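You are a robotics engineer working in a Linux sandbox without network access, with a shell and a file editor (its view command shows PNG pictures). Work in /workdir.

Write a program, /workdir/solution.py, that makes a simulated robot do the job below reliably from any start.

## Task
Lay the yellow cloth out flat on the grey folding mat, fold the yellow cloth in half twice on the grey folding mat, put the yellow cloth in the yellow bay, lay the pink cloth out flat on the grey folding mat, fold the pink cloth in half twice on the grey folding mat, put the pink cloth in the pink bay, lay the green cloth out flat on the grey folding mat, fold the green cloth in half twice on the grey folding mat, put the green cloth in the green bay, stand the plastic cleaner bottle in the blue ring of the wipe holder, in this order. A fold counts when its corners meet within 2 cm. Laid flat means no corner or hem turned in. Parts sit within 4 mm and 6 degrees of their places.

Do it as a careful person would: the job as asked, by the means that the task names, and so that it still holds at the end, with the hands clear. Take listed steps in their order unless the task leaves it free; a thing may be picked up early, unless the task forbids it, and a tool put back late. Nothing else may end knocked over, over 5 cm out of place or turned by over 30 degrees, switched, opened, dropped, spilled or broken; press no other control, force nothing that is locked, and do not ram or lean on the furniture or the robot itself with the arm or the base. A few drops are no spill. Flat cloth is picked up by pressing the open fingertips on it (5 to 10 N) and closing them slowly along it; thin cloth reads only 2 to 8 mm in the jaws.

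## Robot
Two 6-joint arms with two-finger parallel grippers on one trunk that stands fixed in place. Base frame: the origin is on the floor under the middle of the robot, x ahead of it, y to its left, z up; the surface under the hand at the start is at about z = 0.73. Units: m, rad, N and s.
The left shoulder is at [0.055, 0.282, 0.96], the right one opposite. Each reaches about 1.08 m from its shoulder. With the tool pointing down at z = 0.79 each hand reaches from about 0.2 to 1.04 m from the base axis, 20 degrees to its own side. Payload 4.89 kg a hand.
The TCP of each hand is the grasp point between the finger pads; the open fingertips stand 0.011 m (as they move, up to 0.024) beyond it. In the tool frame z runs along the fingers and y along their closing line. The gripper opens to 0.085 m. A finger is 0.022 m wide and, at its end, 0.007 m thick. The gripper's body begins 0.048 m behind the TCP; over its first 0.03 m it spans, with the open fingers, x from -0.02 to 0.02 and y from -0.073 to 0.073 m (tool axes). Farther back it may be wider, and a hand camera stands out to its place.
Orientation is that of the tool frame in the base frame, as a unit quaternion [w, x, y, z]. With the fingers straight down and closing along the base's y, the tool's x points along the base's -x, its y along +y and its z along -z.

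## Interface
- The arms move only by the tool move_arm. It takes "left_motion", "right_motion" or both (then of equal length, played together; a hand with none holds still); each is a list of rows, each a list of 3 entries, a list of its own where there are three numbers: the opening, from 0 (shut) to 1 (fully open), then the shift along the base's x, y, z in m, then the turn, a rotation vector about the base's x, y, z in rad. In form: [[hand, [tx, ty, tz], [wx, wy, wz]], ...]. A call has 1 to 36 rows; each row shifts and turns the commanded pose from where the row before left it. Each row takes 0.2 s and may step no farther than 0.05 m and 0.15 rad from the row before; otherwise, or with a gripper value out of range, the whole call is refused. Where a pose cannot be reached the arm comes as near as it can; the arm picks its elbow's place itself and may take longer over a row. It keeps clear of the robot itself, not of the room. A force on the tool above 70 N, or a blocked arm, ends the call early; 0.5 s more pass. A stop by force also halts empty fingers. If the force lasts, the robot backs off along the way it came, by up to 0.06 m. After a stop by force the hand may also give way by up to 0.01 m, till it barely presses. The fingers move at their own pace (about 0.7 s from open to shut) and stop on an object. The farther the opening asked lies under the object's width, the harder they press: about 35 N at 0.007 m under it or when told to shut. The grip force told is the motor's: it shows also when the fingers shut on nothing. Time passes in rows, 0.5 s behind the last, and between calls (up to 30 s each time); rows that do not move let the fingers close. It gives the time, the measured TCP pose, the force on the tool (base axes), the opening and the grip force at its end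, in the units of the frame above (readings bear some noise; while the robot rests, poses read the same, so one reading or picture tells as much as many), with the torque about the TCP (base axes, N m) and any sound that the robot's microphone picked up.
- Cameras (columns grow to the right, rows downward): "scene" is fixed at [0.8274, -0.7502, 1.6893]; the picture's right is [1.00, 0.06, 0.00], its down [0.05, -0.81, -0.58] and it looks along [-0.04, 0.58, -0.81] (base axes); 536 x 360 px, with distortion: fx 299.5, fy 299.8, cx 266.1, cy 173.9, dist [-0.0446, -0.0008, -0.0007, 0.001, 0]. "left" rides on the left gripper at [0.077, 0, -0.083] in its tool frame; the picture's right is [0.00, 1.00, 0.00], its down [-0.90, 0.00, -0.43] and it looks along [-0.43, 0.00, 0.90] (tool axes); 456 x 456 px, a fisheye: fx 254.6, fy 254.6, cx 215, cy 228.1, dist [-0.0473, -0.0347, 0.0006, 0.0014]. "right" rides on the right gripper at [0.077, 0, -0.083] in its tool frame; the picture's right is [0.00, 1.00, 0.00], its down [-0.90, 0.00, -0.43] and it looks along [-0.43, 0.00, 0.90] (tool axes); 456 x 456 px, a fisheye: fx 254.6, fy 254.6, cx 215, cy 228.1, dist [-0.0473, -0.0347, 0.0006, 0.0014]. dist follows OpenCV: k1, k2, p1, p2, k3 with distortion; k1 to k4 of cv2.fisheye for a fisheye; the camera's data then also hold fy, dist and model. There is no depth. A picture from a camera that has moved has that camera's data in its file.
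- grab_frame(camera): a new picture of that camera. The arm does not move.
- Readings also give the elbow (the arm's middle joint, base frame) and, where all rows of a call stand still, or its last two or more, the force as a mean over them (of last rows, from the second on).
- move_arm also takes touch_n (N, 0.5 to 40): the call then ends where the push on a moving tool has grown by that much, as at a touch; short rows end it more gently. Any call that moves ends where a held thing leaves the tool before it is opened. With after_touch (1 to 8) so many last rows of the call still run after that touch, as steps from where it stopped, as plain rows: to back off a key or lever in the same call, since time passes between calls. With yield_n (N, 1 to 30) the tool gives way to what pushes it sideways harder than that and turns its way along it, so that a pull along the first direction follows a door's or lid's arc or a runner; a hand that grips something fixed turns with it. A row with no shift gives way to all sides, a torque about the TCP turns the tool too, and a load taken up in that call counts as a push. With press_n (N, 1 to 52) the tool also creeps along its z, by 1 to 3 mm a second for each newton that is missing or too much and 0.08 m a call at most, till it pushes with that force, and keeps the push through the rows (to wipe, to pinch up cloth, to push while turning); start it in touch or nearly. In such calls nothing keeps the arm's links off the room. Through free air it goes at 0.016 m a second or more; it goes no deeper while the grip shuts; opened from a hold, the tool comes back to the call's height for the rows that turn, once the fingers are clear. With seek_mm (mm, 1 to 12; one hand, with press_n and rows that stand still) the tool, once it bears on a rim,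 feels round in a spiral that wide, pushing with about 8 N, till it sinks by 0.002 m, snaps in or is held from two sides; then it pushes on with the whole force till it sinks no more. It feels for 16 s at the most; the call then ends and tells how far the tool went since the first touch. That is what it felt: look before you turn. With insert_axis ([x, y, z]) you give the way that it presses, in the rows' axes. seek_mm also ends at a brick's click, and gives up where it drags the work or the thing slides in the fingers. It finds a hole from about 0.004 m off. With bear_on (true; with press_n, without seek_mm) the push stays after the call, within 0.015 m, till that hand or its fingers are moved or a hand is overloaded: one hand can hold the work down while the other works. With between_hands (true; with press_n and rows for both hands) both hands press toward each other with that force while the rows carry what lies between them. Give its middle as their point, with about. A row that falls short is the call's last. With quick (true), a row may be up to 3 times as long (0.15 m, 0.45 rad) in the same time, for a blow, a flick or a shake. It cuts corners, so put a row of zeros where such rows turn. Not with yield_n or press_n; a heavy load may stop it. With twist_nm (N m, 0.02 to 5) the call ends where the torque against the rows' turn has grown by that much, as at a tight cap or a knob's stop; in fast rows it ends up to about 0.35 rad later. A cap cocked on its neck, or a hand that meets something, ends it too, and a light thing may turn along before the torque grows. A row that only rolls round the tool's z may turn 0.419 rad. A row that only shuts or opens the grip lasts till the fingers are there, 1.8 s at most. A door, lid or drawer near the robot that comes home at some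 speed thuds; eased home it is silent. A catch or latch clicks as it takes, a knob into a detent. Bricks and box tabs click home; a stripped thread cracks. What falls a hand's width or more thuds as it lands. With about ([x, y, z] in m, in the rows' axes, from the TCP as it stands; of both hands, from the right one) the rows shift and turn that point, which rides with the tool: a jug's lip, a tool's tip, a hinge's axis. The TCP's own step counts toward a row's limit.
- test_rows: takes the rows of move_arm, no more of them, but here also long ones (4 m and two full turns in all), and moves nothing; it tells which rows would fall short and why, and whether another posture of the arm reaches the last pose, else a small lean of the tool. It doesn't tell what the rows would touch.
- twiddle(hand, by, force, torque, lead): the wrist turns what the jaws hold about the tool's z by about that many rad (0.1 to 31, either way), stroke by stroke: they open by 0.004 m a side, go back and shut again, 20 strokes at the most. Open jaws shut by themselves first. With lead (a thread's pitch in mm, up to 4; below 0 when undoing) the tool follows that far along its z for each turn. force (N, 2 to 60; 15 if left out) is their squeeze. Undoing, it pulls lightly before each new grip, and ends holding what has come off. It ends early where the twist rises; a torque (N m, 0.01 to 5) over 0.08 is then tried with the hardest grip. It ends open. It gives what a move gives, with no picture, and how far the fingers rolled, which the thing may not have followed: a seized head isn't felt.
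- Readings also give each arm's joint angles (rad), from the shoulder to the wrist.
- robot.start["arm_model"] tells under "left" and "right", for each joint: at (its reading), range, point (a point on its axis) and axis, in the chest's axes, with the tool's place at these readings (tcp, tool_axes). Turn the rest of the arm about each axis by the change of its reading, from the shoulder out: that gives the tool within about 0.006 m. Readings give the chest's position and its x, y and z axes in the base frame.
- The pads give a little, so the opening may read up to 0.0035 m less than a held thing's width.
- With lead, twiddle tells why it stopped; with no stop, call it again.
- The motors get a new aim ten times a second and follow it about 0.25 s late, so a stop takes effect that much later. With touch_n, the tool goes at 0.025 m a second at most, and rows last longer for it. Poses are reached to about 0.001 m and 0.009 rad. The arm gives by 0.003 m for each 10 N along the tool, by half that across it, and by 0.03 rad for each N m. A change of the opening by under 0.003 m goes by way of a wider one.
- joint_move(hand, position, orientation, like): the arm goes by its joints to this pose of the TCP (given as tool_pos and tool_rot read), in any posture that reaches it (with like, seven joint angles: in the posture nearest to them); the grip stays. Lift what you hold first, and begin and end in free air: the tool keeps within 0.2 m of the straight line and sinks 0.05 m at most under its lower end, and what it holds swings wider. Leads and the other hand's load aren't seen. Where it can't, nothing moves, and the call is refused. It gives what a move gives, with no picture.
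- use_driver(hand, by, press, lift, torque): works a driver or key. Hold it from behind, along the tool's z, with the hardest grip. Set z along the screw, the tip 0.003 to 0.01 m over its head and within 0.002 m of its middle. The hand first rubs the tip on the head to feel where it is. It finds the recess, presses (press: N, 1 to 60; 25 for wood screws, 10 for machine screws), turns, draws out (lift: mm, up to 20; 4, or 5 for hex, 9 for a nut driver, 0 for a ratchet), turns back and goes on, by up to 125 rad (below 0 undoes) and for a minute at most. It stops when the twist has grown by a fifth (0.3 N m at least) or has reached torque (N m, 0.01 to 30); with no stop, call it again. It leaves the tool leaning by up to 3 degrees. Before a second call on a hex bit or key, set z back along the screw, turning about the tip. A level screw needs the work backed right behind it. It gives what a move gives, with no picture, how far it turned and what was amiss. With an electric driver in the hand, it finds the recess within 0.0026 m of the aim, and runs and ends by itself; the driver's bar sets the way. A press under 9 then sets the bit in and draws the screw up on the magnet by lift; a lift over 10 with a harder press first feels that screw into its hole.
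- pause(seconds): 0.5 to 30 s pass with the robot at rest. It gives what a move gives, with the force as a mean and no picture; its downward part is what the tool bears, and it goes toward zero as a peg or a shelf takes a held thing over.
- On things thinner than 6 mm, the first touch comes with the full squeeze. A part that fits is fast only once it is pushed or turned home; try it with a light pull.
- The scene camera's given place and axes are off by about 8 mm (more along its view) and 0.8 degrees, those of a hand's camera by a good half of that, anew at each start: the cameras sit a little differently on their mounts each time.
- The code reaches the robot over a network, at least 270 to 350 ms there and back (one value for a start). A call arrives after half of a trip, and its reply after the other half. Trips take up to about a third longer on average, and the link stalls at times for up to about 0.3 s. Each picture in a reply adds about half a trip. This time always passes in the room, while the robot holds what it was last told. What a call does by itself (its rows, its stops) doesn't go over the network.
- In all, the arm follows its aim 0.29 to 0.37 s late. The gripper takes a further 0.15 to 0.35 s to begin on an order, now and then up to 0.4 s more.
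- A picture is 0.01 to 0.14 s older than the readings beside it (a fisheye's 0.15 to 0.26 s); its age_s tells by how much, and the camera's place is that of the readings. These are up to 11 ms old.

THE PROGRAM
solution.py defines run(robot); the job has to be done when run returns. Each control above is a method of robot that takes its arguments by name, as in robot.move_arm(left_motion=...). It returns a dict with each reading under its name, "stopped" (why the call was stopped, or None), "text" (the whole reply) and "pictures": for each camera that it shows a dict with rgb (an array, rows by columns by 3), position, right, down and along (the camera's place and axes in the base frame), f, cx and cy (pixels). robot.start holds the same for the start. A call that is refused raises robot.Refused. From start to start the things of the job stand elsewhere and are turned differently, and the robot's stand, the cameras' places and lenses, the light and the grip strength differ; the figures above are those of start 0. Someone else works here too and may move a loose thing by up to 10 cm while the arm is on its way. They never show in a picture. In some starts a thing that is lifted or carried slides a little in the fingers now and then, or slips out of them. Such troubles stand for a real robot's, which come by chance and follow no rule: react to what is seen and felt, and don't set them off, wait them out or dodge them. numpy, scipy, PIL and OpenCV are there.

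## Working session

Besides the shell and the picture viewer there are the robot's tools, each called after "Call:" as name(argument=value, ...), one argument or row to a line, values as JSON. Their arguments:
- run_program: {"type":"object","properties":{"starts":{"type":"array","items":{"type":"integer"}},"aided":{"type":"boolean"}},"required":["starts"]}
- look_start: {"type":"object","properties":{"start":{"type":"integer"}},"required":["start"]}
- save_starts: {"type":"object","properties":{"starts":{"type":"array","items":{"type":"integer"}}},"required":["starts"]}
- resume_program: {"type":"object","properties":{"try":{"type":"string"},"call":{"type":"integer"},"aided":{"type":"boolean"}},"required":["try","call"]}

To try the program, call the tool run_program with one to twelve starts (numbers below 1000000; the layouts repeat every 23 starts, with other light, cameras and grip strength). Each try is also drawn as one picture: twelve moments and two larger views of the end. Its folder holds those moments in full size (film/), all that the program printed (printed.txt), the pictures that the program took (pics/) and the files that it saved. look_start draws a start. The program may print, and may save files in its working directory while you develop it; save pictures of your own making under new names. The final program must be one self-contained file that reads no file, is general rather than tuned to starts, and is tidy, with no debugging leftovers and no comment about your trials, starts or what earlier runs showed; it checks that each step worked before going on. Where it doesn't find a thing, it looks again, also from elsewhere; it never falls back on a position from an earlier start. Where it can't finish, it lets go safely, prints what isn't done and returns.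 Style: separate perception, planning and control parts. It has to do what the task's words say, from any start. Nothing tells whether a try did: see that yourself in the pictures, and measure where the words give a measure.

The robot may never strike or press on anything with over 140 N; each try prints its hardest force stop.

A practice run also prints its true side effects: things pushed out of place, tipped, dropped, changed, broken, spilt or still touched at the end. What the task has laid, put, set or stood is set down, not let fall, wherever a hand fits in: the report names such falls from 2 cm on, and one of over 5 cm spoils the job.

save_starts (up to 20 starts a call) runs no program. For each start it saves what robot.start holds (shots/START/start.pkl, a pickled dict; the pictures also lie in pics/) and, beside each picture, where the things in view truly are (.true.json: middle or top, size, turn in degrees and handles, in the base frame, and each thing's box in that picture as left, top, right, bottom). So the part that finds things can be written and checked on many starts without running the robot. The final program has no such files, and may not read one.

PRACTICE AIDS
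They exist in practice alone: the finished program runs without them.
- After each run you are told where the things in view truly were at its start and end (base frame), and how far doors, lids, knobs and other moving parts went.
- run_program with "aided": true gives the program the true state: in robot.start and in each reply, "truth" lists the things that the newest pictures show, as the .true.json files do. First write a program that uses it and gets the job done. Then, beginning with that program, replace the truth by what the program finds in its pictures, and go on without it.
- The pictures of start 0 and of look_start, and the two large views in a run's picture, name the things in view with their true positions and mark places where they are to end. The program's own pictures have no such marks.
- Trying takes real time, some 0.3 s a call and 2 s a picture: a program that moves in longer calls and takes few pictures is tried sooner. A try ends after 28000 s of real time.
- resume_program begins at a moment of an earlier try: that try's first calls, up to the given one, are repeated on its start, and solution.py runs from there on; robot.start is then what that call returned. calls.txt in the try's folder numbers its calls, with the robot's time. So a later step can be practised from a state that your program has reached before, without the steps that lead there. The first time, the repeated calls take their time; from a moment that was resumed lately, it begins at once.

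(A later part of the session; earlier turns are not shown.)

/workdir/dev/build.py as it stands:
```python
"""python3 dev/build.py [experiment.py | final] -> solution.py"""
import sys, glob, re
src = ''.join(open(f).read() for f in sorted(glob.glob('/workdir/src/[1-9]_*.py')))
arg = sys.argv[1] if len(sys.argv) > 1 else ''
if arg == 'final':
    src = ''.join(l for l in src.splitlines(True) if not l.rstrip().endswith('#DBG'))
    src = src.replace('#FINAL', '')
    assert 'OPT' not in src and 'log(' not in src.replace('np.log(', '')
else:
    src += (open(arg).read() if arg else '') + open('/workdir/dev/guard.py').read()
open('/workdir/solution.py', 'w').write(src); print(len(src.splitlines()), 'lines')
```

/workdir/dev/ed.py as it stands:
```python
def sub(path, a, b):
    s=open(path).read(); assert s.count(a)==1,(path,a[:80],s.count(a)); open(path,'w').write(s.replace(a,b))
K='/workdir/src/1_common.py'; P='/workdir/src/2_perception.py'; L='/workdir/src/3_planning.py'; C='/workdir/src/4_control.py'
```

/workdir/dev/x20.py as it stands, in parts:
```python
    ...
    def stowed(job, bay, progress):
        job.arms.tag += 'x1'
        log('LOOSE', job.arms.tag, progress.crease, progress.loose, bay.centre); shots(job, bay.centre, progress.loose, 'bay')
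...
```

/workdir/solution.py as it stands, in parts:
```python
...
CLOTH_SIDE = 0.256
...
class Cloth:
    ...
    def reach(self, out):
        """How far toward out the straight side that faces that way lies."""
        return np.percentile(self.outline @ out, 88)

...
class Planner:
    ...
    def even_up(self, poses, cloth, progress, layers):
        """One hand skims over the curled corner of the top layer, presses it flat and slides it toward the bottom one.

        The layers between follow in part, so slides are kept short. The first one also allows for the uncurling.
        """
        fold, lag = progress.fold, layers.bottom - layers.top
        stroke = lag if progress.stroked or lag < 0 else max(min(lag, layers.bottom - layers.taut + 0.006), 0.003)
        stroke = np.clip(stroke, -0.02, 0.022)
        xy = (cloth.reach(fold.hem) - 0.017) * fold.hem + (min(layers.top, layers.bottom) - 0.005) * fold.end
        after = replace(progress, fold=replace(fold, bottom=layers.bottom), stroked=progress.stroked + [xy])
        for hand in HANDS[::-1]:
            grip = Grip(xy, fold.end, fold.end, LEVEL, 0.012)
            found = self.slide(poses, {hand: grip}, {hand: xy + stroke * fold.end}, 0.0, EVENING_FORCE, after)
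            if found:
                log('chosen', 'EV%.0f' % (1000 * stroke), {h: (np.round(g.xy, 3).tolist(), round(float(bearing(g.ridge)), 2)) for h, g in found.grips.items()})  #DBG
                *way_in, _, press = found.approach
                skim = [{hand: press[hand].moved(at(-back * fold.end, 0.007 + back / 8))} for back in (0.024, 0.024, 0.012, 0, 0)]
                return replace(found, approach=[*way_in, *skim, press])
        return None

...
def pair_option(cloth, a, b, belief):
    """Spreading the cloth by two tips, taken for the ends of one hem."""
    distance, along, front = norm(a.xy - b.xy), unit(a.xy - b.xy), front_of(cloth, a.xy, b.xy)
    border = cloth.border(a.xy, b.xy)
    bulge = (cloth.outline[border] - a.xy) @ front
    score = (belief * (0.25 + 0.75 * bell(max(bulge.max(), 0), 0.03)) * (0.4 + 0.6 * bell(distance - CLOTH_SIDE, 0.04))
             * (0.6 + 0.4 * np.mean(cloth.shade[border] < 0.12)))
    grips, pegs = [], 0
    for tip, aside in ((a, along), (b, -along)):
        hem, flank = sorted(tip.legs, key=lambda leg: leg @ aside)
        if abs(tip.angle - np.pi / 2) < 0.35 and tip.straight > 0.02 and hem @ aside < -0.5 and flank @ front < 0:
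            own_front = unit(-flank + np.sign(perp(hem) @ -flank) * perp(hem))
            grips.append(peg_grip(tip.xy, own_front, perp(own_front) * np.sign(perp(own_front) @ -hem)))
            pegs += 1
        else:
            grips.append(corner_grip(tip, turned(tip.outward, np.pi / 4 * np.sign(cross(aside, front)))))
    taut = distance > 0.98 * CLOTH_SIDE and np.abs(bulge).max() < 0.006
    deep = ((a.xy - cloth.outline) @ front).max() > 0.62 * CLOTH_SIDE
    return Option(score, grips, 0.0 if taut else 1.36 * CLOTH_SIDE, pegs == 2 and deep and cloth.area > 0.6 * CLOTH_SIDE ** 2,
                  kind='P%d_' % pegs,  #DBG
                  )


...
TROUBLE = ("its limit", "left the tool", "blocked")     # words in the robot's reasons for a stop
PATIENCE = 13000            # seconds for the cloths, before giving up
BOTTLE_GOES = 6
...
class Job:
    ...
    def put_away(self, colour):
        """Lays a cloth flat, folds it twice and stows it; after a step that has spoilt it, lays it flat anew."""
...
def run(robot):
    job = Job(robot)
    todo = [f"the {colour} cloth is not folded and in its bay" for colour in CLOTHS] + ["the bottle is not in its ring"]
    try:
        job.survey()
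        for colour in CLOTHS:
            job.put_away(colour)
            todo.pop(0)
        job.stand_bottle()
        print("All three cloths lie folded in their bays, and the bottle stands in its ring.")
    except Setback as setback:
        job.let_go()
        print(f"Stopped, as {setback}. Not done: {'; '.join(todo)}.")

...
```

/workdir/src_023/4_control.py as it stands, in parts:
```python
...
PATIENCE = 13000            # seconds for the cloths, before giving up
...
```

```bash
cd /workdir; python3 - <<'E'
exec(open('/workdir/dev/ed.py').read())
sub(L,"""        stroke = lag if progress.stroked or lag < 0 else max(min(lag, layers.bottom - layers.taut + 0.006), 0.003)
        stroke = np.clip(stroke, -0.02, 0.022)
""","""        stroke = np.clip(min(lag, layers.bottom - layers.taut + 0.006), 0.005, 0.022) if lag > 0 else max(lag - 0.005, -0.025)
""")
sub(L,"The layers between follow in part, so slides are kept short. The first one also allows for the uncurling.","The layers between follow in part, and uncurling adds length, so slides are kept short.")
sub(L,"(cloth.reach(fold.hem) - 0.017) * fold.hem","(cloth.reach(fold.hem) - 0.019) * fold.hem")
sub(C,"PATIENCE = 13000            # seconds","PATIENCE = 8700             # seconds")
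sub(C,"""            job.put_away(colour)
""","""            job.put_away(colour)
            print(f"The {colour} cloth lies folded in its bay.")
""")
sub(C,'print("All three cloths lie folded in their bays, and the bottle stands in its ring.")','print("The bottle stands in its ring.")')
E
cat dev/guard.py; grep -l Traceback runs/01[3-9]*/*.txt runs/02*/*.txt; python3 dev/build.py final; python3 -m pyflakes solution.py 2>&1 | head; sed -n 1,330p solution.py
```

```text
_run = run
def run(robot):
    import traceback
    try: _run(robot)
    except Exception as e:
        log(traceback.format_exc()); print('EXC', repr(e)[:100])
1881 lines
python3.13: No module named pyflakes
"""Flattens three cloths, folds each twice, puts each in its bay and stands the bottle in its ring.

Three parts follow the shared helpers: perception (pictures to things on the table), planning
(things to grips and paths) and control (paths to robot calls, with a check after each step).
"""
import time
from contextlib import suppress
from dataclasses import dataclass, field, replace
from itertools import combinations, product

import cv2
import numpy as np
from scipy.optimize import least_squares
from scipy.spatial.transform import Rotation

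HANDS = ("left", "right")
SIDE = {"left": 1.0, "right": -1.0}
OTHER = {"left": "right", "right": "left"}
CLOTHS = ("yellow", "pink", "green")
UP = np.array([0.0, 0.0, 1.0])

TABLE_Z = 0.73
TABLE_MIDDLE, TABLE_HALF = np.array([0.9, -0.07]), np.array([0.33, 0.6])     # the part that is searched
MAT_Z = TABLE_Z + 0.003
HOLDER_FLOOR_Z = TABLE_Z + 0.005
HOLDER_WALL = 0.013         # its thickness
BAY_FRAME = 0.015
BOTTLE_WIDTH = 0.05
CAP_HEIGHT = 0.122          # of the cap's middle over the bottle's foot
CLOTH_SIDE = 0.256
CLOTH_THICKNESS = 0.0012
STACK_Z = TABLE_Z + 0.01    # the top of a folded cloth


def norm(v):
    return np.linalg.norm(v, axis=-1)


def unit(v):
    v = np.asarray(v, float)
    return v / np.maximum(norm(v), 1e-12)[..., None]


def heading(angle):
    return np.array([np.cos(angle), np.sin(angle)])


def bearing(v):
    return np.arctan2(v[..., 1], v[..., 0])


def wrap(angle, period=2 * np.pi):
    return (angle + period / 2) % period - period / 2


def perp(v):
    return np.array([-v[1], v[0]])


def turned(v, angle):
    return np.cos(angle) * v + np.sin(angle) * perp(v)


def cross(a, b):
    return a[..., 0] * b[..., 1] - a[..., 1] * b[..., 0]


def at(xy, z):
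    return np.array([xy[0], xy[1], z])


def bell(x, width):
    return np.exp(-(x / width) ** 2)


@dataclass
class Square:
    """A square lying level at height z."""
    centre: np.ndarray
    yaw: float
    side: float
    z: float

    def point(self, ahead, left=0.0):
        return self.centre + ahead * heading(self.yaw) + left * perp(heading(self.yaw))

    def normals(self):
        return np.array([heading(self.yaw + k * np.pi / 2) for k in range(4)])

    def outside(self, xy):
        """How far points lie outside the square; below zero inside it."""
        return ((np.asarray(xy) - self.centre) @ self.normals().T).max(-1) - self.side / 2


@dataclass
class Fold:
    """How a folded cloth lies."""
    hem: np.ndarray                 # the direction away from its first crease
    end: np.ndarray = None          # the direction away from its second crease
    bottom: float = np.inf          # how far that way its bottom layer can reach at most

    @property
    def loose(self):
        """The direction in which the cloth's own corners lie."""
        return self.hem if self.end is None else unit(self.hem + self.end)


# ======================================================================================
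# Perception
# ======================================================================================

# Hue, its tolerance (degrees) and the least saturation of each colour.
COLOURS = {"yellow": (47, 17, 0.38), "pink": (338, 24, 0.2), "green": (138, 35, 0.24),
           "blue": (212, 22, 0.4), "orange": (14, 14, 0.55)}


class View:
    """One picture with its camera model; mount is the camera's shift and turn in its own axes."""

    def __init__(self, camera, picture, mount=np.zeros(6)):
        self.camera = camera
        self.rgb = np.asarray(picture["rgb"])
        self.fisheye = picture.get("model") == "fisheye"
        self.focal = np.array([picture["f"], picture.get("fy", picture["f"])])
        self.centre = np.array([picture["cx"], picture["cy"]])
        self.dist = np.array(picture.get("dist", np.zeros(5)), float)
        self.given_place = np.array(picture["position"], float)
        self.given_axes = Rotation.from_matrix([picture["right"], picture["down"], picture["along"]]).as_matrix()
        self.correct(mount)

    def correct(self, mount):
        self.place = self.given_place + mount[:3] @ self.given_axes
        self.axes = Rotation.from_rotvec(mount[3:]).as_matrix().T @ self.given_axes

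    def project(self, points):
        x, y, z = np.moveaxis((np.asarray(points, float) - self.place) @ self.axes.T, -1, 0)
        k = self.dist
        if self.fisheye:
            r = np.maximum(np.hypot(x, y), 1e-9)
            angle = np.arctan2(r, z)
            t = np.minimum(angle, 1.25) ** 2
            scale = angle * (1 + t * (k[0] + t * (k[1] + t * (k[2] + t * k[3])))) / r
            u, v = x * scale, y * scale
        else:
            x, y = x / np.maximum(z, 1e-3), y / np.maximum(z, 1e-3)
            t = np.minimum(x * x + y * y, 2.5)
            scale = 1 + t * (k[0] + t * (k[1] + t * k[4]))
            u = x * scale + 2 * k[2] * x * y + k[3] * (t + 2 * x * x)
            v = y * scale + k[2] * (t + 2 * y * y) + 2 * k[3] * x * y
        return np.stack([u, v], -1) * self.focal + self.centre

    def rays(self, pixels):
        pixels = np.asarray(pixels, float).reshape(-1, 1, 2)
        matrix = np.array([[self.focal[0], 0, self.centre[0]], [0, self.focal[1], self.centre[1]], [0, 0, 1]])
        undistort = cv2.fisheye.undistortPoints if self.fisheye else cv2.undistortPoints
        flat = undistort(pixels, matrix, self.dist)[:, 0]
        return unit(np.c_[flat, np.ones(len(flat))] @ self.axes)

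    def on_plane(self, pixels, z):
        rays = self.rays(pixels)
        return (self.place + rays * ((z - self.place[2]) / rays[:, 2])[:, None])[:, :2]


class Grid:
    """A top view of part of the table: rows run along -x, columns along -y."""

    def __init__(self, centre, half, step):
        half = np.broadcast_to(half, 2)
        self.step = step
        self.corner = np.asarray(centre[:2], float) + half
        self.shape = tuple(int(round(2 * h / step)) for h in half)

    def xy(self, pixels):
        return self.corner - np.asarray(pixels, float)[..., ::-1] * self.step

    def pixels(self, xy):
        return ((self.corner - np.asarray(xy, float)) / self.step)[..., ::-1]

    def warp(self, view, z, cell=8):
        """The picture as it would look from above if all that it shows lay at height z."""
        rows, cols = (n // cell + 3 for n in self.shape)
        xy = self.xy(np.moveaxis(np.indices((rows, cols))[::-1], 0, -1) * cell - (cell + 1) / 2)
        coarse = view.project(np.dstack([xy, np.full((rows, cols), z)])).astype(np.float32)
        fine = cv2.resize(coarse, None, fx=cell, fy=cell)[cell:cell + self.shape[0], cell:cell + self.shape[1]]
        return cv2.remap(view.rgb, np.ascontiguousarray(fine), None, cv2.INTER_LINEAR).astype(np.float32)

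    def fill(self, mask, square, value, margin=0.0):
        reach = square.side / 2 + margin
        corners = [square.point(a * reach, b * reach) for a, b in ((1, 1), (1, -1), (-1, -1), (-1, 1))]
        cv2.fillPoly(mask, [np.round(self.pixels(corners)).astype(np.int32)], value)


def sample(image, pixels):
    return cv2.remap(image, np.asarray(pixels, np.float32), None, cv2.INTER_LINEAR)


def balanced(image):
    """The picture with the colour cast of its greys taken out, scaled to 0..1."""
    few = image[::5, ::5].reshape(-1, 3).astype(np.float32)
    grey = few[(few.min(1) > 40) & (few.max(1) < 245) & (np.ptp(few, axis=1) < 0.2 * few.max(1))]
    gain = 1 / np.median(grey / grey.mean(1, keepdims=True), axis=0) if len(grey) > 50 else np.ones(3)
    return (image * (gain / 255).astype(np.float32)).astype(np.float32)


def colour_mask(image, colour):
    """Where a balanced picture has this colour; a blurred border is cut halfway."""
    hue, tolerance, saturation = COLOURS[colour]
    h, s, v = cv2.split(cv2.cvtColor(cv2.GaussianBlur(image, (0, 0), 0.8), cv2.COLOR_RGB2HSV))
    loose = (np.abs(wrap(h - hue, 360)) < tolerance) & (v > 0.07)
    core = loose & (s > saturation)
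    if core.sum() < 20:
        return core.astype(np.uint8)
    chroma = s * v
    mask = loose & ((chroma > 0.5 * np.median(chroma[core])) | (s > 0.8 * np.median(s[core])))
    return mask.astype(np.uint8) & cv2.dilate(core.astype(np.uint8), np.ones((5, 5)))


def blobs(mask):
    """The outer contours of a mask, the largest first."""
    return sorted(cv2.findContours(mask, cv2.RETR_EXTERNAL, cv2.CHAIN_APPROX_NONE)[0],
                  key=cv2.contourArea, reverse=True)


def area_of(polygon):
    return cross(polygon, np.roll(polygon, -1, 0)).sum() / 2


def outline_of(mask, grid):
    """The border of the largest blob: smoothed, counterclockwise, a point each millimetre."""
    found = blobs(mask)
    if not found or cv2.contourArea(found[0]) * grid.step ** 2 < 0.002:
        return None
    points = grid.xy(found[0][:, 0])
    points = sum(w * np.roll(points, k, 0) for k, w in zip(range(-2, 3), (1, 2, 3, 2, 1))) / 9
    points = points if area_of(points) > 0 else points[::-1]
    closed = np.vstack([points, points[:1]])
    run = np.r_[0, np.cumsum(norm(np.diff(closed, axis=0)))]
    even = np.linspace(0, run[-1], int(run[-1] / 0.001), endpoint=False)
    points = np.c_[np.interp(even, run, closed[:, 0]), np.interp(even, run, closed[:, 1])]
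    along = unit(np.roll(points, -2, 0) - np.roll(points, 2, 0))
    return points + 0.5 * grid.step * np.c_[along[:, 1], -along[:, 0]]


def fit_line(points):
    """A point on the line through the points, and its direction from the first toward the last."""
    x, y, px, py = cv2.fitLine((points * 1000).astype(np.float32), cv2.DIST_HUBER, 1.0, 0.01, 0.01).ravel()
    direction = np.array([x, y], float)
    return np.array([px, py], float) / 1000, direction * (1 if direction @ (points[-1] - points[0]) > 0 else -1)


def meet(line, other):
    (p, d), (q, e) = line, other
    return p + d * cross(q - p, e) / (cross(d, e) or 1e-9)


def triangulate(places, rays):
    """The point nearest to all the rays, and its greatest distance from one of them."""
    across = [np.eye(3) - np.outer(ray, ray) for ray in rays]
    point = np.linalg.lstsq(sum(across), sum(m @ p for m, p in zip(across, places)), rcond=None)[0]
    return point, max(norm(m @ (point - p)) for m, p in zip(across, places))


# ---------------------------------------------------------------- the mat and the cameras

def find_mat(view):
    """The large plain light square on the table, roughly."""
    grid = Grid(TABLE_MIDDLE, TABLE_HALF, 0.003)
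    top = cv2.GaussianBlur(grid.warp(view, TABLE_Z), (0, 0), 0.8)
    grey = top.mean(2)
    plain = np.ptp(top, axis=2) < 0.22 * grey
    best, best_fill = None, 0.85
    for level in range(70, 220, 15):
        mask = cv2.morphologyEx((plain & (grey > level)).astype(np.uint8), cv2.MORPH_OPEN, np.ones((9, 9)))
        for contour in blobs(mask):
            box = grid.xy(cv2.boxPoints(cv2.minAreaRect(contour)))
            sides = norm(box[1:3] - box[:2])
            fill = cv2.contourArea(contour) * grid.step ** 2 / max(sides.max(), 1e-3) ** 2
            if 1.05 * CLOTH_SIDE < sides.min() and sides.max() < 1.8 * CLOTH_SIDE and fill > best_fill:
                best = Square(box.mean(0), wrap(bearing(box[1] - box[0]), np.pi / 2), sides.mean(), MAT_Z)
                best_fill = fill
    return best


def mat_edge_pixels(view, mat, span):
    """Pixels where the light mat meets the dark table, and the number of the side that each lies on."""
    grey = view.rgb.astype(np.float32).mean(2)
    chroma = np.ptp(view.rgb, axis=2).astype(np.float32)
    across = np.arange(-span, span, 0.0005)
    pixels, sides = [], []
    for side, normal in enumerate(mat.normals()):
        feet = mat.centre + mat.side * (normal / 2 + np.outer(np.linspace(-0.46, 0.46, 24), perp(normal)))
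        xy = feet[:, None] + across[:, None] * normal
        scan = view.project(np.dstack([xy, np.full(xy.shape[:2], mat.z)]))
        level, tint = sample(grey, scan), sample(chroma, scan)
        drop = -cv2.Sobel(cv2.GaussianBlur(level, (13, 1), 2.0), cv2.CV_32F, 1, 0, ksize=1)
        for i, j in enumerate(drop.argmax(1)):
            if not 9 <= j < len(across) - 9:
                continue
            inner, outer = level[i, j - 9], level[i, j + 9]
            if 0.25 * inner < outer < 0.75 * inner and tint[i, j - 9:j + 9].max() < 0.22 * inner:
                before, peak, after = drop[i, j - 1:j + 2]
                shift = 0.5 * (before - after) / min(before - 2 * peak + after, -1e-6)
                pixels.append(scan[i, j] + shift * (scan[i, j + 1] - scan[i, j]))
                sides.append(side)
    return np.reshape(pixels, (-1, 2)), np.array(sides, int)


def calibrate(views, mat):
    """Fits the mat (at its known height) and the hand cameras' mounts to the mat's edges in the views."""
    guess = np.r_[mat.centre, mat.yaw, mat.side, np.zeros(12)]
    doubt = np.r_[np.ones(4), ([0.004] * 3 + [0.007] * 3) * 2]

    def apply(x):
        mounts = {"left": x[4:10], "right": x[10:]}
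        for view in views:
            view.correct(mounts[view.camera])
        return Square(x[:2], x[2], x[3], mat.z), mounts

    def misfit(x, edges):
        square = apply(x)[0]
        parts = [(x - guess) / doubt]
        for view, (pixels, sides) in zip(views, edges):
            if len(sides):
                out = ((view.on_plane(pixels, mat.z) - square.centre) * square.normals()[sides]).sum(1)
                parts.append((out - square.side / 2) / 0.001)
        return np.concatenate(parts)

    x = guess
    for span in (0.024, 0.009):
        square = apply(x)[0]
```

```bash
cd /workdir; sed -n 330,760p solution.py
```

```text
        square = apply(x)[0]
        edges = [mat_edge_pixels(view, square, span) for view in views]
        x = least_squares(misfit, x, args=(edges,), loss="cauchy", f_scale=100 * span, x_scale=0.003, max_nfev=15).x
    return apply(x)


def find_brink(views, mat):
    """How far the table reaches in front of the mat's middle: there its tint gives way to the floor's."""
    out = mat.side / 2 + np.arange(0.006, 0.12, 0.001)
    xy = np.array([[mat.point(-ahead, left) for ahead in out] for left in np.linspace(-0.4, 0.4, 30) * mat.side])
    change = np.zeros(len(out) - 8)
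    for view in views:
        colour = sample(view.rgb.astype(np.float32), view.project(np.dstack([xy, np.full(xy.shape[:2], TABLE_Z)])))
        seen, warmth = colour.min(2) > 15, np.log((colour[..., 0] + 1) / (colour[..., 2] + 1))
        change += np.median(np.where(seen[:, 8:] & seen[:, :-8], warmth[:, 8:] - warmth[:, :-8], 0), axis=0)
    return out[4 + np.convolve(np.abs(change), np.ones(7), "same").argmax()]


# ---------------------------------------------------------------- cloth

@dataclass
class Tip:
    """A point where a cloth's outline turns sharply outward."""
    xy: np.ndarray
    legs: np.ndarray        # the directions in which the outline leaves it
    angle: float            # between the legs
    straight: float         # how far both legs run straight
    height: float = 0.0     # above the surface

    @property
    def outward(self):
        return -unit(self.legs.sum(0))

    @property
    def cornerness(self):
        """0..1: how much it looks like a real corner of the cloth lying flat."""
        square = bell(self.angle - np.pi / 2, 0.3)
        return square * min(self.straight / 0.04, 1) * (0.3 + 0.7 * bell(max(self.height, 0), 0.012))


def outline_turns(outline, span):
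    """The angle between the chords that reach so many points back and ahead from each point."""
    return wrap(bearing(np.roll(outline, -span, 0) - outline) - bearing(outline - np.roll(outline, span, 0)))


def find_tips(outline):
    turn = outline_turns(outline, 10)
    peaks = (turn > 0.5) & (turn >= np.max([np.roll(turn, k) for k in range(-9, 10)], axis=0))
    tips = []
    for i in np.flatnonzero(peaks):
        lines, straight = [], []
        for way in (1, -1):
            leg = outline[(i + way * np.arange(4, 70)) % len(outline)]
            point, direction = fit_line(leg[:19])
            strays = np.abs(cross(leg - point, direction)) > 0.001 + 0.08 * norm(leg - leg[0])
            lines.append((point, direction))
            straight.append(0.001 * (4 + np.argmax(np.r_[strays, True])))
        legs = np.array([direction for _, direction in lines])
        apex = meet(*lines)
        sharp = norm(apex - outline[i]) < 0.0045
        tips.append(Tip(apex if sharp else outline[i], legs, np.arccos(np.clip(legs[0] @ legs[1], -1, 1)),
                        min(straight) * (1 if sharp else 0.4)))
    return tips


def pair_tips(views, tip_sets, z):
    """The tips that both views show, placed in space."""
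    matches = []
    for (i, a), (j, b) in product(*map(enumerate, tip_sets)):
        if norm(a.xy - b.xy) < 0.04 and a.outward @ b.outward > 0.6:
            rays = [unit(at(tip.xy, z) - view.place) for tip, view in zip((a, b), views)]
            point, miss = triangulate([view.place for view in views], rays)
            if miss < 0.003 and -0.007 < point[2] - z < 0.05:
                matches.append((miss + 0.1 * abs(point[2] - z), i, j, point))
    tips, used = [], set()
    for _, i, j, point in sorted(matches, key=lambda match: match[0]):
        if not used & {(0, i), (1, j)}:
            used |= {(0, i), (1, j)}
            a, b = tip_sets[0][i], tip_sets[1][j]
            angle = max(a.angle, b.angle, key=lambda value: abs(value - np.pi / 2))
            tips.append(Tip(point[:2], unit(a.legs + b.legs), (a.angle + b.angle + angle) / 3,
                            (a.straight + b.straight) / 2, point[2] - z))
    return tips


@dataclass
class Quad:
    """Four straight sides fitted to an outline."""
    corners: np.ndarray     # counterclockwise
    gaps: np.ndarray        # from each corner to the outline
    stray: float            # the outline's greatest distance from the sides

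    @property
    def centre(self):
        return self.corners.mean(0)

    @property
    def sides(self):
        return norm(np.roll(self.corners, -1, 0) - self.corners)

    @property
    def middles(self):
        return (np.roll(self.corners, -1, 0) + self.corners) / 2

    @property
    def normals(self):
        along = unit(np.roll(self.corners, -1, 0) - self.corners)
        return np.c_[along[:, 1], -along[:, 0]]

    @property
    def skew(self):
        return np.abs((self.normals * np.roll(self.normals, 1, 0)).sum(1)).max()


def fit_quad(outline):
    box = cv2.boxPoints(cv2.minAreaRect((outline * 1000).astype(np.float32))).astype(float) / 1000
    quad = Quad(box if area_of(box) > 0 else box[::-1], np.zeros(4), 0.0)
    for _ in range(2):
        lines = []
        nearest = (outline @ quad.normals.T - (quad.middles * quad.normals).sum(1)).argmax(1)
        for k in range(4):
            along = (outline - quad.middles[k]) @ perp(quad.normals[k])
            points = outline[(nearest == k) & (np.abs(along) < 0.42 * quad.sides[k])]
            lines.append(fit_line(points) if len(points) > 20 else (quad.middles[k], perp(quad.normals[k])))
        quad.corners = np.array([meet(lines[k - 1], lines[k]) for k in range(4)])
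    quad.gaps = norm(outline[:, None] - quad.corners).min(0)
    quad.stray = np.abs((outline @ quad.normals.T - (quad.middles * quad.normals).sum(1)).max(1)).max()
    return quad


@dataclass
class Cloth:
    """A cloth as seen from above."""
    outline: np.ndarray
    tips: list
    shade: np.ndarray       # the shadow beside each point of the outline: hardly any where a hem lies flat
    others: np.ndarray      # points of the other cloths nearby

    def __post_init__(self):
        self.area = area_of(self.outline)
        moments = cv2.moments((self.outline * 1000).astype(np.float32))
        self.centre = np.array([moments["m10"], moments["m01"]]) / moments["m00"] / 1000
        self.quad = fit_quad(self.outline)
        for corner in self.hem_crossings():
            if not any(tip.cornerness > 0.6 and norm(tip.xy - corner.xy) < 0.012 for tip in self.tips):
                self.tips = [tip for tip in self.tips if norm(tip.xy - corner.xy) > 0.035] + [corner]

    def hem_crossings(self):
        """The points where two long straight hems would meet squarely, though the corner itself may be ragged."""
        corners = self.quad.corners
        for k, corner in enumerate(corners):
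            legs = unit(corners[[k - 1, k - 3]] - corner)
            probes = corner + np.linspace(0.04, 0.13, 8)[:, None, None] * legs
            stray = norm(probes[..., None, :] - self.outline).min(-1).max()
            if self.quad.gaps[k] < 0.022 and stray < 0.006 and abs(legs[0] @ legs[1]) < 0.28:
                yield Tip(corner, legs, np.arccos(legs[0] @ legs[1]), 0.03)

    def index(self, xy):
        return int(norm(self.outline - xy).argmin())

    def is_blunt(self, corner):
        """Whether the outline stays too far from this corner, and turns too gently there, for its tip to lie out."""
        turn = outline_turns(self.outline, 11).take(self.index(corner) + np.arange(-20, 21), mode="wrap").max()
        return turn < min(0.6 + 45 * norm(self.border_point(corner) - corner), 0.95)

    def border_point(self, xy):
        return self.outline[self.index(xy)]

    def reach(self, out):
        """How far toward out the straight side that faces that way lies."""
        return np.percentile(self.outline @ out, 88)

    def outermost(self, xy, out):
        """Where a finger that comes in against out, in line with xy, first meets the cloth."""
        offsets = self.outline - xy
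        return xy + (offsets[np.abs(offsets @ perp(out)) < 0.012] @ out).max(initial=-0.03) * out

    def border(self, a, b):
        """The numbers of the outline's points from a to b, the shorter way round."""
        first, count = self.index(a), len(self.outline)
        span = (self.index(b) - first + count // 2) % count - count // 2
        return (first + np.arange(0, span + np.sign(span + 0.5), np.sign(span + 0.5)).astype(int)) % count

    def run(self, tip, way):
        """The outline from a tip on (way: 1 or -1), as far as it goes without a bend."""
        points = self.outline[(self.index(tip.xy) + way * np.arange(int(1000 * CLOTH_SIDE))) % len(self.outline)]
        course = bearing(points[14:] - points[:-14])[3:]
        bends = np.abs(wrap(course - course[6])) > 0.33
        return points[:10 + np.argmax(np.r_[bends, True])]

    def room(self, xy):
        """How far a point is from the other cloths."""
        return norm(self.others - xy).min() if len(self.others) else 1.0


def edge_shade(views, outline, z):
    """How much darker the surface is right beside each point of an outline than a little farther out."""
    along = unit(np.roll(outline, -4, 0) - np.roll(outline, 4, 0))
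    out = np.c_[along[:, 1], -along[:, 0]]
    xy = outline[:, None] + np.arange(0.001, 0.018, 0.001)[:, None] * out[:, None]
    shades, facing = [], []
    for view in views:
        level = sample(view.rgb.max(2).astype(np.float32), view.project(np.dstack([xy, np.full(xy.shape[:2], z)])))
        level = cv2.GaussianBlur(level, (1, 13), 0, sigmaY=3)
        shades.append(1 - level[:, :6].min(1) / np.maximum(level[:, 11:].mean(1), 1))
        facing.append(((view.place[:2] - outline) * out).sum(1))
    return np.clip(np.where(facing[0] > facing[1], *shades), 0, 0.4)


def cloth_mask(top, colour, grid, bay):
    """Where a top view has this colour on the table, less the narrow frame of the bay that has it too."""
    table, away = np.zeros(grid.shape, np.uint8), np.ones(grid.shape, np.uint8)
    grid.fill(table, Square(TABLE_MIDDLE, 0.0, 2 * TABLE_HALF.max(), TABLE_Z), 1)
    mask = cv2.morphologyEx(colour_mask(top, colour), cv2.MORPH_CLOSE, np.ones((3, 3))) & table
    grid.fill(away, bay, 0, HOLDER_WALL)
    if (mask > away).any():
        width = int(1.7 * BAY_FRAME / grid.step) | 1
        away |= cv2.morphologyEx(mask, cv2.MORPH_OPEN, np.ones((width, width)))
    return mask & away


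def find_cloth(views, colour, grid, z, bays):
    """The cloth of this colour in two views."""
    tops = [balanced(grid.warp(view, z + CLOTH_THICKNESS)) for view in views]
    masks = [cloth_mask(top, colour, grid, bays[colour]) for top in tops]
    both = outline_of(masks[0] & masks[1], grid)
    if both is None:
        return None
    tips = pair_tips(views, [find_tips(outline_of(mask, grid)) for mask in masks], z + CLOTH_THICKNESS)
    for tip in find_tips(both):
        if all(norm(tip.xy - known.xy) > 0.015 for known in tips):
            tips.append(replace(tip, straight=0.5 * tip.straight, height=0.01))
    others = np.zeros((0, 2))
    for other in set(CLOTHS) - {colour}:
        mask = colour_mask(np.ascontiguousarray(tops[0][::4, ::4]), other)
        points = grid.xy(4 * np.argwhere(cv2.morphologyEx(mask, cv2.MORPH_OPEN, np.ones((3, 3))))[:, ::-1])
        others = np.vstack([others, points[bays[other].outside(points) > HOLDER_WALL]])
    return Cloth(both, tips, edge_shade(views, both, z), others)


def spot_cloth(views, colour, bay):
    """The middle of the largest patch of this colour on the table in any of the views."""
    grid = Grid(TABLE_MIDDLE, TABLE_HALF, 0.004)
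    patches = []
    for view in views:
        mask = cloth_mask(balanced(grid.warp(view, TABLE_Z + 0.01)), colour, grid, bay)
        patches += blobs(cv2.morphologyEx(mask, cv2.MORPH_OPEN, np.ones((5, 5))))[:1]
    patch = max(patches, key=cv2.contourArea, default=None)
    if patch is None or cv2.contourArea(patch) * grid.step ** 2 < 0.003:
        return None
    return grid.xy(patch[:, 0].mean(0))


def cover_behind(view, colour, xy):
    """The share of a whole cloth that lies on the table behind this point of its front edge."""
    grid = Grid(xy + [CLOTH_SIDE / 2, 0], np.array([0.5, 0.72]) * CLOTH_SIDE, 0.002)
    return colour_mask(balanced(grid.warp(view, MAT_Z)), colour).sum() * (grid.step / CLOTH_SIDE) ** 2


def is_flat(cloth):
    """Whether all four hems lie out straight at their full length."""
    quad = cloth.quad
    return (quad.sides.min() > CLOTH_SIDE - 0.012 and quad.sides.max() < 1.1 * CLOTH_SIDE and quad.skew < 0.08
            and quad.gaps.max() < 0.008 and quad.stray < 0.009 and not any(map(cloth.is_blunt, quad.corners)))


def find_flaw(cloth):
    """Where an outline falls most short of the whole square: by how much, at which point, and the normals there."""
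    def square(x):
        return Square(x[:2], x[2], CLOTH_SIDE, MAT_Z)

    guess = [*cloth.quad.centre, bearing(cloth.quad.normals[0])]
    whole = square(least_squares(lambda x: square(x).outside(cloth.outline[::8]), guess, loss="cauchy", f_scale=0.0015).x)
    flaws = []
    for normal, share in product(whole.normals(), (*np.linspace(-0.7, 0.7, 9), 1.0)):
        xy = whole.centre + CLOTH_SIDE / 2 * (normal + share * perp(normal))
        depth = norm(cloth.outline - xy).min()
        if share == 1:
            flaws.append((max(depth, 0.011 * cloth.is_blunt(xy)), xy, [normal, perp(normal)]))
        else:
            flaws.append((depth, xy, [normal]))
    return max(flaws, key=lambda flaw: flaw[0])


def is_halved(cloth):
    """Whether the outline is that of the cloth folded once, with its layers on each other."""
    quad = cloth.quad
    excess = np.roll(quad.sides, -quad.sides.argmin()) - CLOTH_SIDE / np.array([2, 1, 2, 1])
    return (np.abs(excess).max() < 0.014 and excess[::2].max() < 0.0095 and quad.skew < 0.15
            and quad.gaps.max() < 0.014 and quad.stray < 0.011)


def brightness(view, xy):
    """The logarithm of a close view's brightness at these points of a folded cloth."""
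    pixels = view.project(np.dstack([xy, np.full(xy.shape[:2], STACK_Z)]))
    return sample(np.log(view.rgb.sum(2, dtype=np.float32) + 10), pixels)


def is_smooth(view, centre, fold):
    """Whether the middle of a folded cloth is free of the long edges of a layer that has fallen back."""
    span = np.arange(-0.036, 0.036, 0.001)
    level = brightness(view, centre + span[:, None, None] * fold.hem + (span[:, None] - 0.008) * fold.end)
    steep = np.hypot(*np.gradient(cv2.GaussianBlur(level, (0, 0), 0.9))) > 0.065
    return steep.mean() < 0.045


def is_quartered(cloth, fold, leeway):
    """Whether the outline is that of the cloth folded twice, with its hems on each other; it may be longer by leeway."""
    length, width = (np.ptp(cloth.outline @ way) - CLOTH_SIDE / 2 for way in (fold.end, fold.hem))
    return -0.018 < length < leeway and -0.008 < width < 0.015 and cloth.area > 0.85 * (CLOTH_SIDE / 2) ** 2


@dataclass
class Layers:
    """How far the corners of a cloth folded twice reach toward its end."""
    bottom: float
    outermost: float
    top: float
    taut: float             # where the top one would lie without its curls and wrinkles
    neat: bool              # whether the outline and the face of the cloth are as they should be


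def find_layers(view, cloth, fold):
    """The top layer ends just beyond the hindmost edge that shows on the cloth, or else as far out as the crease allows."""
    hem = cloth.reach(fold.hem)
    inside, along = hem - cloth.outline @ fold.hem, cloth.outline @ fold.end
    outermost, crease = along[inside < 0.018].max(), along[inside < 0.04].min()
    bottom = min(fold.bottom, outermost)
    taut = min(CLOTH_SIDE + 2 * crease - bottom, outermost)
    reach = np.arange(min(taut, bottom) - 0.05, outermost, 0.001)
    level = brightness(view, (hem - np.arange(0.008, 0.035, 0.001))[:, None, None] * fold.hem + reach[:, None] * fold.end)
    steep = np.abs(np.gradient(cv2.GaussianBlur(level, (0, 0), 0.8, sigmaY=2.5), axis=1)) > 0.045
    top = min(np.median(np.where(steep, reach + 0.008, outermost).min(1)), taut)
    return Layers(bottom, outermost, top, taut, is_quartered(cloth, fold, 0.011) and is_smooth(view, cloth.centre, fold))


def is_stowed(views, colour, bay):
    """Whether a folded cloth covers the middle of its bay and keeps within the walls."""
    grid = Grid(bay.centre, bay.side / 2 + 0.04, 0.001)
    masks = [colour_mask(balanced(grid.warp(view, bay.z + 0.004)), colour) for view in views]
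    middle, within = np.zeros((2, *grid.shape), np.uint8)
    grid.fill(middle, bay, 1, -BAY_FRAME - 0.003)
    grid.fill(within, bay, 1, 0.004)
    covered, beyond = (masks[0] & masks[1] & middle).sum(), ((masks[0] & masks[1]) > within).sum()
    return covered * grid.step ** 2 > 0.86 * (CLOTH_SIDE / 2) ** 2 and beyond * grid.step ** 2 < 0.0002


# ---------------------------------------------------------------- the holder and the bottle

def find_bay(view, colour):
    """The square that a frame of this colour marks on the holder's floor."""
    grid = Grid(TABLE_MIDDLE, TABLE_HALF, 0.0015)
    mask = colour_mask(balanced(grid.warp(view, HOLDER_FLOOR_Z)), colour)
    count, labels, boxes, _ = cv2.connectedComponentsWithStats(1 - mask, connectivity=4)
    for label in range(1, count):
        if 0.008 < boxes[label, cv2.CC_STAT_AREA] * grid.step ** 2 < 0.04:
            outline = outline_of((labels == label).astype(np.uint8), grid)
            quad = fit_quad(outline)
            if np.ptp(quad.sides) < 0.012 and quad.skew < 0.1 and quad.stray < 0.008:
                yaw = np.angle(np.exp(4j * bearing(quad.normals)).sum()) / 4
                return Square(quad.centre, yaw, quad.sides.mean() + 2 * BAY_FRAME, HOLDER_FLOOR_Z)
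    return None


def coloured_blobs(view, colour):
    mask = colour_mask(balanced(view.rgb), colour)
    return [contour for contour in blobs(mask) if cv2.contourArea(contour) > 12]


@dataclass
class Ring:
    centre: np.ndarray
    radius: float           # outside
    top: float


def find_ring(views, near):
    """Fits an upright cylinder to the blue patch near a point, as all the views show it."""
    borders = []
    for view in views:
        for contour in coloured_blobs(view, "blue"):
            pixels = contour[:, 0].astype(float)
            xy = view.on_plane(pixels, HOLDER_FLOOR_Z + 0.02)
            if 0.002 < abs(area_of(xy)) < 0.012 and norm(xy.mean(0) - near) < 0.3:
                borders.append((view, pixels + 0.5 * unit(pixels - pixels.mean(0)), xy.mean(0)))
                break
    if not borders:
        return None
    feet = np.vstack([view.on_plane(pixels, HOLDER_FLOOR_Z) for view, pixels, _ in borders])
    slopes = np.vstack([view.on_plane(pixels, HOLDER_FLOOR_Z + 1) for view, pixels, _ in borders]) - feet

    def misfit(x):
        rise = np.clip(((x[:2] - feet) * slopes).sum(1) / (slopes ** 2).sum(1), 0, x[3])
        return norm(feet + rise[:, None] * slopes - x[:2]) - x[2]

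    fit = least_squares(misfit, [*borders[0][2], 0.035, 0.03], loss="soft_l1", f_scale=0.001)
    return Ring(fit.x[:2], fit.x[2], HOLDER_FLOOR_Z + fit.x[3]) if np.median(np.abs(fit.fun)) < 0.003 else None


def cap_sights(view):
    """The ray to each orange patch, and the angle that the patch spans."""
    for contour in coloured_blobs(view, "orange")[:8]:
        moments = cv2.moments(contour)
        middle = np.array([moments["m10"], moments["m01"]]) / moments["m00"]
        yield view.rays(middle)[0], np.sqrt(moments["m00"] + len(contour) / 2) / view.focal[0]


def shows_cap(view, cap):
    """Whether the bottle's cap is still at this point."""
    distance = norm(cap - view.place)
    return any(norm(view.place + distance * ray - cap) < 0.01 and 0.018 < width * distance < 0.034
               for ray, width in cap_sights(view))


def find_cap(views):
    """The middle of the bottle's orange cap, from the two views that place it best."""
    sights = [(view, *sight) for view in views for sight in cap_sights(view)]
    best, least = None, np.inf
    for pair in combinations(sights, 2):
        (a, ray_a, _), (b, ray_b, _) = pair
        parallax = norm(np.cross(ray_a, ray_b))
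        if a is b or parallax < 0.2:
            continue
        point, miss = triangulate([a.place, b.place], [ray_a, ray_b])
        widths = [width * (point - view.place) @ ray for view, ray, width in pair]
        on_table = (np.abs(point[:2] - TABLE_MIDDLE) < TABLE_HALF).all() and -0.01 < point[2] - TABLE_Z < 0.22
        if on_table and miss < 0.015 and 0.016 < min(widths) and max(widths) < 0.04:
            doubt = (miss + 0.004 * sum(norm(point - view.place) for view in (a, b))) / parallax
            if doubt < least:
                best, least = point, doubt
    return best
```

```bash
cd /workdir; python3 - <<'E'
exec(open('/workdir/dev/ed.py').read())
sub(P,"> 0.86 * (CLOTH_SIDE / 2) ** 2 and beyond","> 0.83 * (CLOTH_SIDE / 2) ** 2 and beyond")
s=open(L).read()
import re
# drop the debugging labels' line breaks from the clean build
s=s.replace("""cloth.area > 0.6 * CLOTH_SIDE ** 2,
                  kind='P%d_' % pegs,  #DBG
                  )""","""cloth.area > 0.6 * CLOTH_SIDE ** 2)""")
s=re.sub(r",\n +kind='[A-Z]',  #DBG\n +\)",")",s)
open(L,'w').write(s)
E
python3 dev/build.py final; grep -n '^ *)$' solution.py; grep -niE 'trial|start [0-9]|debug|DBG|pickle|open\(' solution.py; awk 'length>135' solution.py | wc -l; python3 - <<'E'
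import ast,re
s=open('/workdir/solution.py').read(); t=ast.parse(s)
names=[n.name for n in ast.walk(t) if isinstance(n,(ast.FunctionDef,ast.ClassDef))]+[x.id for n in t.body if isinstance(n,ast.Assign) for y in n.targets for x in ast.walk(y) if isinstance(x,ast.Name)]
print('unused',[n for n in set(names) if len(re.findall(r'\b'+n+r'\b',s))<2])
for f in ast.walk(t):
    if isinstance(f,ast.FunctionDef):
        st={n.id for n in ast.walk(f) if isinstance(n,ast.Name) and isinstance(n.ctx,ast.Store)}|{a.arg for a in f.args.args}; ld={n.id for n in ast.walk(f) if isinstance(n,ast.Name) and isinstance(n.ctx,ast.Load)}
        if st-ld-{'_','self'}: print(f.name,st-ld-{'_','self'})
E
(timeout 300 python3 dev/mock.py 3 | grep -v NEAR | tail) & (timeout 300 python3 dev/mock.py 7 | grep -v NEAR | tail); wait; sed -n '/    def even_up/,/    def bottle_pose/p' solution.py; sed -n '/    def inspect/,$p' solution.py
```

```text
1876 lines
0
unused ['__post_init__']
The yellow cloth lies folded in its bay.
The pink cloth lies folded in its bay.
The green cloth lies folded in its bay.
The bottle stands in its ring.
t 552 {'pink': np.int64(7), 'green': np.int64(7), 'yellow': np.int64(7)} [ 0.903 -0.513  0.735]
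    def even_up(self, poses, cloth, progress, layers):
        """One hand skims over the curled corner of the top layer, presses it flat and slides it toward the bottom one.

        The layers between follow in part, and uncurling adds length, so slides are kept short.
        """
        fold, lag = progress.fold, layers.bottom - layers.top
        stroke = np.clip(min(lag, layers.bottom - layers.taut + 0.006), 0.005, 0.022) if lag > 0 else max(lag - 0.005, -0.025)
        xy = (cloth.reach(fold.hem) - 0.019) * fold.hem + (min(layers.top, layers.bottom) - 0.005) * fold.end
        after = replace(progress, fold=replace(fold, bottom=layers.bottom), stroked=progress.stroked + [xy])
        for hand in HANDS[::-1]:
            grip = Grip(xy, fold.end, fold.end, LEVEL, 0.012)
            found = self.slide(poses, {hand: grip}, {hand: xy + stroke * fold.end}, 0.0, EVENING_FORCE, after)
            if found:
                *way_in, _, press = found.approach
                skim = [{hand: press[hand].moved(at(-back * fold.end, 0.007 + back / 8))} for back in (0.024, 0.024, 0.012, 0, 0)]
                return replace(found, approach=[*way_in, *skim, press])
        return None

    def stow(self, poses, cloth, fold, bay):
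        """One hand lifts the folded cloth by its four corners, which keeps them together, and lays it in its bay."""
        quad, bite, half = cloth.quad, 0.046, CLOTH_SIDE / np.sqrt(8)
        k = np.argmax(quad.corners @ fold.loose)
        out = unit(quad.normals[k] + quad.normals[k - 1])
        grip = edge_grip(cloth.outermost(quad.corners[k], out), out, bite, 4, facing=out, least=0.00355, most=0.0056)
        hang = 2 * half - bite
        track = [(hang + 0.014, hang + 0.055), (hang + 0.014, hang + 0.008), (hang - 0.03, hang - 0.025), (0.02, 0.02), (0.0, 0.005)]
        for way in sorted((turned(normal, np.pi / 4) for normal in bay.normals()), key=lambda way: -way @ out):
            hem, end = (turned(direction, bearing(way) - bearing(out)) for direction in (fold.hem, fold.end))
            found = self.carry(poses, {"right": grip}, bay.centre + (half - bite) * way + 0.007 * end, way, track, bay.z)
            if found:
                return replace(found, after=Progress(fold=Fold(hem, end), stowed=True))
        return None

    def next_go(self, poses, cloth, progress, layers, bay):
        """What to do with a cloth next; layers are known if it is folded twice."""
        if progress.folds == 0:
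            return self.first_fold(poses, cloth)
        if progress.folds == 1:
            return self.second_fold(poses, cloth, progress.fold)
        if progress.folds == 2:
            nearer, farther = sorted(layers.outermost - end for end in (layers.top, layers.bottom))
            even = layers.neat and farther < EVEN
            slides = 2 if even else 4 if nearer < EVEN else 1
            if len(progress.stroked) < slides and abs(layers.top - layers.bottom) > (0.008 if even else 0.002):
                return self.even_up(poses, cloth, progress, layers)
            if even:
                return self.stow(poses, cloth, progress.fold, bay)
        return self.flatten(poses, cloth, progress)

    # ------------------------------------------------------------ the bottle

    def bottle_pose(self, foot, gap, lean):
    def inspect(self, cloth, progress):
        """How often the cloth is neatly folded on the mat (else None) and, if twice, its layers."""
        if self.plan.mat.outside(cloth.quad.corners).max() > 0.003:
            return None, None
        if is_flat(cloth):
            return 0, None
        if progress.folds == 1 and is_halved(cloth):
            return 1, None
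        if progress.folds == 2 and is_quartered(cloth, progress.fold, 0.026):
            return 2, find_layers(self.close_view(cloth.centre), cloth, progress.fold)
        return None, None

    def is_in_bay(self, colour, fold):
        bay = self.plan.bays[colour]
        return is_stowed(self.views_of(bay.centre), colour, bay) and is_smooth(self.close_view(bay.centre), bay.centre, fold)

    def put_away(self, colour):
        """Lays a cloth flat, folds it twice and stows it; after a step that has spoilt it, lays it flat anew."""
        plan, arms = self.plan, self.arms
        progress, upset = Progress(), False
        while time.monotonic() < self.deadline:
            go = None
            try:
                if upset:
                    self.recover()
                    upset = False
                cloth = self.see(colour)
                progress.folds, layers = self.inspect(cloth, progress)
                go = plan.next_go(arms.poses, cloth, progress, layers, plan.bays[colour])
                if go is None:
                    raise Setback("no grip on the cloth can be reached")
                if isinstance(go, Slide):
                    self.slide(go)
                    progress = go.after
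                else:
                    progress = replace(go.after, held=self.handle(go, colour))
                if progress.stowed and self.is_in_bay(colour, progress.fold):
                    return
            except Setback:
                tried = [grip.xy for grip in go.grips.values()] if go else [plan.mat.centre]
                progress = replace(progress, folds=None if progress.missed else progress.folds,
                                   missed=progress.missed + tried, stowed=False)
                upset = True
        raise Setback(f"the {colour} cloth would not lie as it should")

    # ------------------------------------------------------------ the bottle

    def see_cap(self, views=()):
        """The middle of the bottle's cap, from close by."""
        plan = self.plan
        if plan.cap is not None:
            views = self.views_of(plan.cap[:2] - [0.15, 0], "right")
        rough = self.search(find_cap, views, "bottle")
        if plan.cap is None or norm(rough - plan.cap) > 0.06:
            plan.cap = rough
            close = find_cap(self.views_of(rough[:2] - [0.15, 0], "right"))
            rough = rough if close is None else close
        plan.cap = rough
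        return rough

    def grasp_bottle(self, cap):
        """Takes the upright bottle by its body; returns where its foot is and the hand's lean."""
        plan, arms = self.plan, self.arms
        foot = at(cap, cap[2] - CAP_HEIGHT if cap[2] - CAP_HEIGHT > TABLE_Z + 0.012 else TABLE_Z)
        lean = plan.bottle_lean(foot)
        if lean is None:
            raise Setback("the bottle is out of reach")
        grasp = plan.bottle_pose(foot, OPEN, lean)
        if not shows_cap(self.views_from({"right": grasp.moved(-0.1 * grasp.axis)}, ["right"])[0], cap):
            raise Setback("the bottle is not where it was")
        arms.move({"right": grasp}, hands=["right"], stride=0.02, settle=True)
        arms.move({"right": grasp.moved(gap=0.0)}, hands=["right"], settle=True)
        if abs(arms.gap("right") - BOTTLE_WIDTH) > 0.008:
            raise Setback("the fingers missed the bottle")
        return foot, lean

    def seat_bottle(self, foot, lean):
        """Carries the held bottle over the ring and feels it in; if it won't go in, back to where it stood."""
        plan, arms = self.plan, self.arms

        def foot_height():
            return arms.measured("right").pos[2] - BOTTLE_GRIP - HOLDER_FLOOR_Z

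        track = [{"right": plan.bottle_pose(point, 0.0, lean)} for point in plan.bottle_track(foot, self.ring)]
        arms.move(*track, hands=["right"], stride=0.03, settle=True)
        self.lower_bottle()
        if foot_height() > 0.015:
            arms.move({}, {}, hands=["right"], press_n=10, seek_mm=8, insert_axis=[0, 0, -1])
        if foot_height() > 0.022:
            arms.move(*track[::-1], hands=["right"], stride=0.03, settle=True)
            raise Setback("the bottle does not go into the ring")
        self.free_bottle()
        plan.cap = at(self.ring.centre, HOLDER_FLOOR_Z + CAP_HEIGHT)

    def lower_bottle(self):
        """Lowers the held bottle until it stands on something."""
        pose = self.arms.poses["right"]
        self.arms.move({"right": replace(pose, pos=at(pose.pos, TABLE_Z + BOTTLE_GRIP - 0.005))},
                       hands=["right"], stride=0.004, touch_n=4.0)

    def free_bottle(self):
        pose = self.arms.poses["right"].moved(gap=OPEN)
        self.arms.move({"right": pose}, {}, {"right": pose.moved(-0.12 * pose.axis)}, hands=["right"], stride=0.02)

    def stand_bottle(self):
        """Stands the bottle in its ring and looks whether it is there."""
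        arms = self.arms
        for _ in range(BOTTLE_GOES):
            try:
                cap = self.see_cap()
                if norm(cap[:2] - self.ring.centre) < 0.01 and abs(cap[2] - CAP_HEIGHT - HOLDER_FLOOR_Z) < 0.012:
                    return
                if cap[2] < TABLE_Z + 0.09:     # it lies on its side
                    break
                self.seat_bottle(*self.grasp_bottle(cap))
            except Setback:
                if arms.poses["right"].gap == 0 and arms.gap("right") > BOTTLE_WIDTH / 2:
                    self.lower_bottle()
                self.free_bottle()
        raise Setback("the bottle would not stand in its ring")

    def let_go(self):
        """Leaves the hands empty and away from the work, as far as the robot still can."""
        with suppress(Setback):
            self.recover()
        with suppress(Setback):
            self.go({hand: self.plan.park(hand) for hand in HANDS})


def run(robot):
    job = Job(robot)
    todo = [f"the {colour} cloth is not folded and in its bay" for colour in CLOTHS] + ["the bottle is not in its ring"]
    try:
        job.survey()
        for colour in CLOTHS:
            job.put_away(colour)
            print(f"The {colour} cloth lies folded in its bay.")
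            todo.pop(0)
        job.stand_bottle()
        print("The bottle stands in its ring.")
    except Setback as setback:
        job.let_go()
        print(f"Stopped, as {setback}. Not done: {'; '.join(todo)}.")
Traceback (most recent call last):
  File "/workdir/dev/mock.py", line 84, in <module>
    d='/tmp/mock'; shutil.rmtree(d,ignore_errors=True); os.makedirs(d); os.chdir(d)
                                                        ~~~~~~~~~~~^^^
  File "<frozen os>", line 228, in makedirs
FileExistsError: [Errno 17] File exists: '/tmp/mock'
```

```bash
cd /workdir; sed -i 's/^PATIENCE = 8700 /PATIENCE = 9000 /' src/4_control.py; python3 dev/build.py final; grep -n "^PATIENCE" solution.py; python3 -c "import ast;ast.parse(open('/workdir/solution.py').read())"; cp -r src src_024; cp solution.py dev/final_024.py
```

```text
1876 lines
1475:PATIENCE = 9000             # seconds for the cloths, before giving up
```

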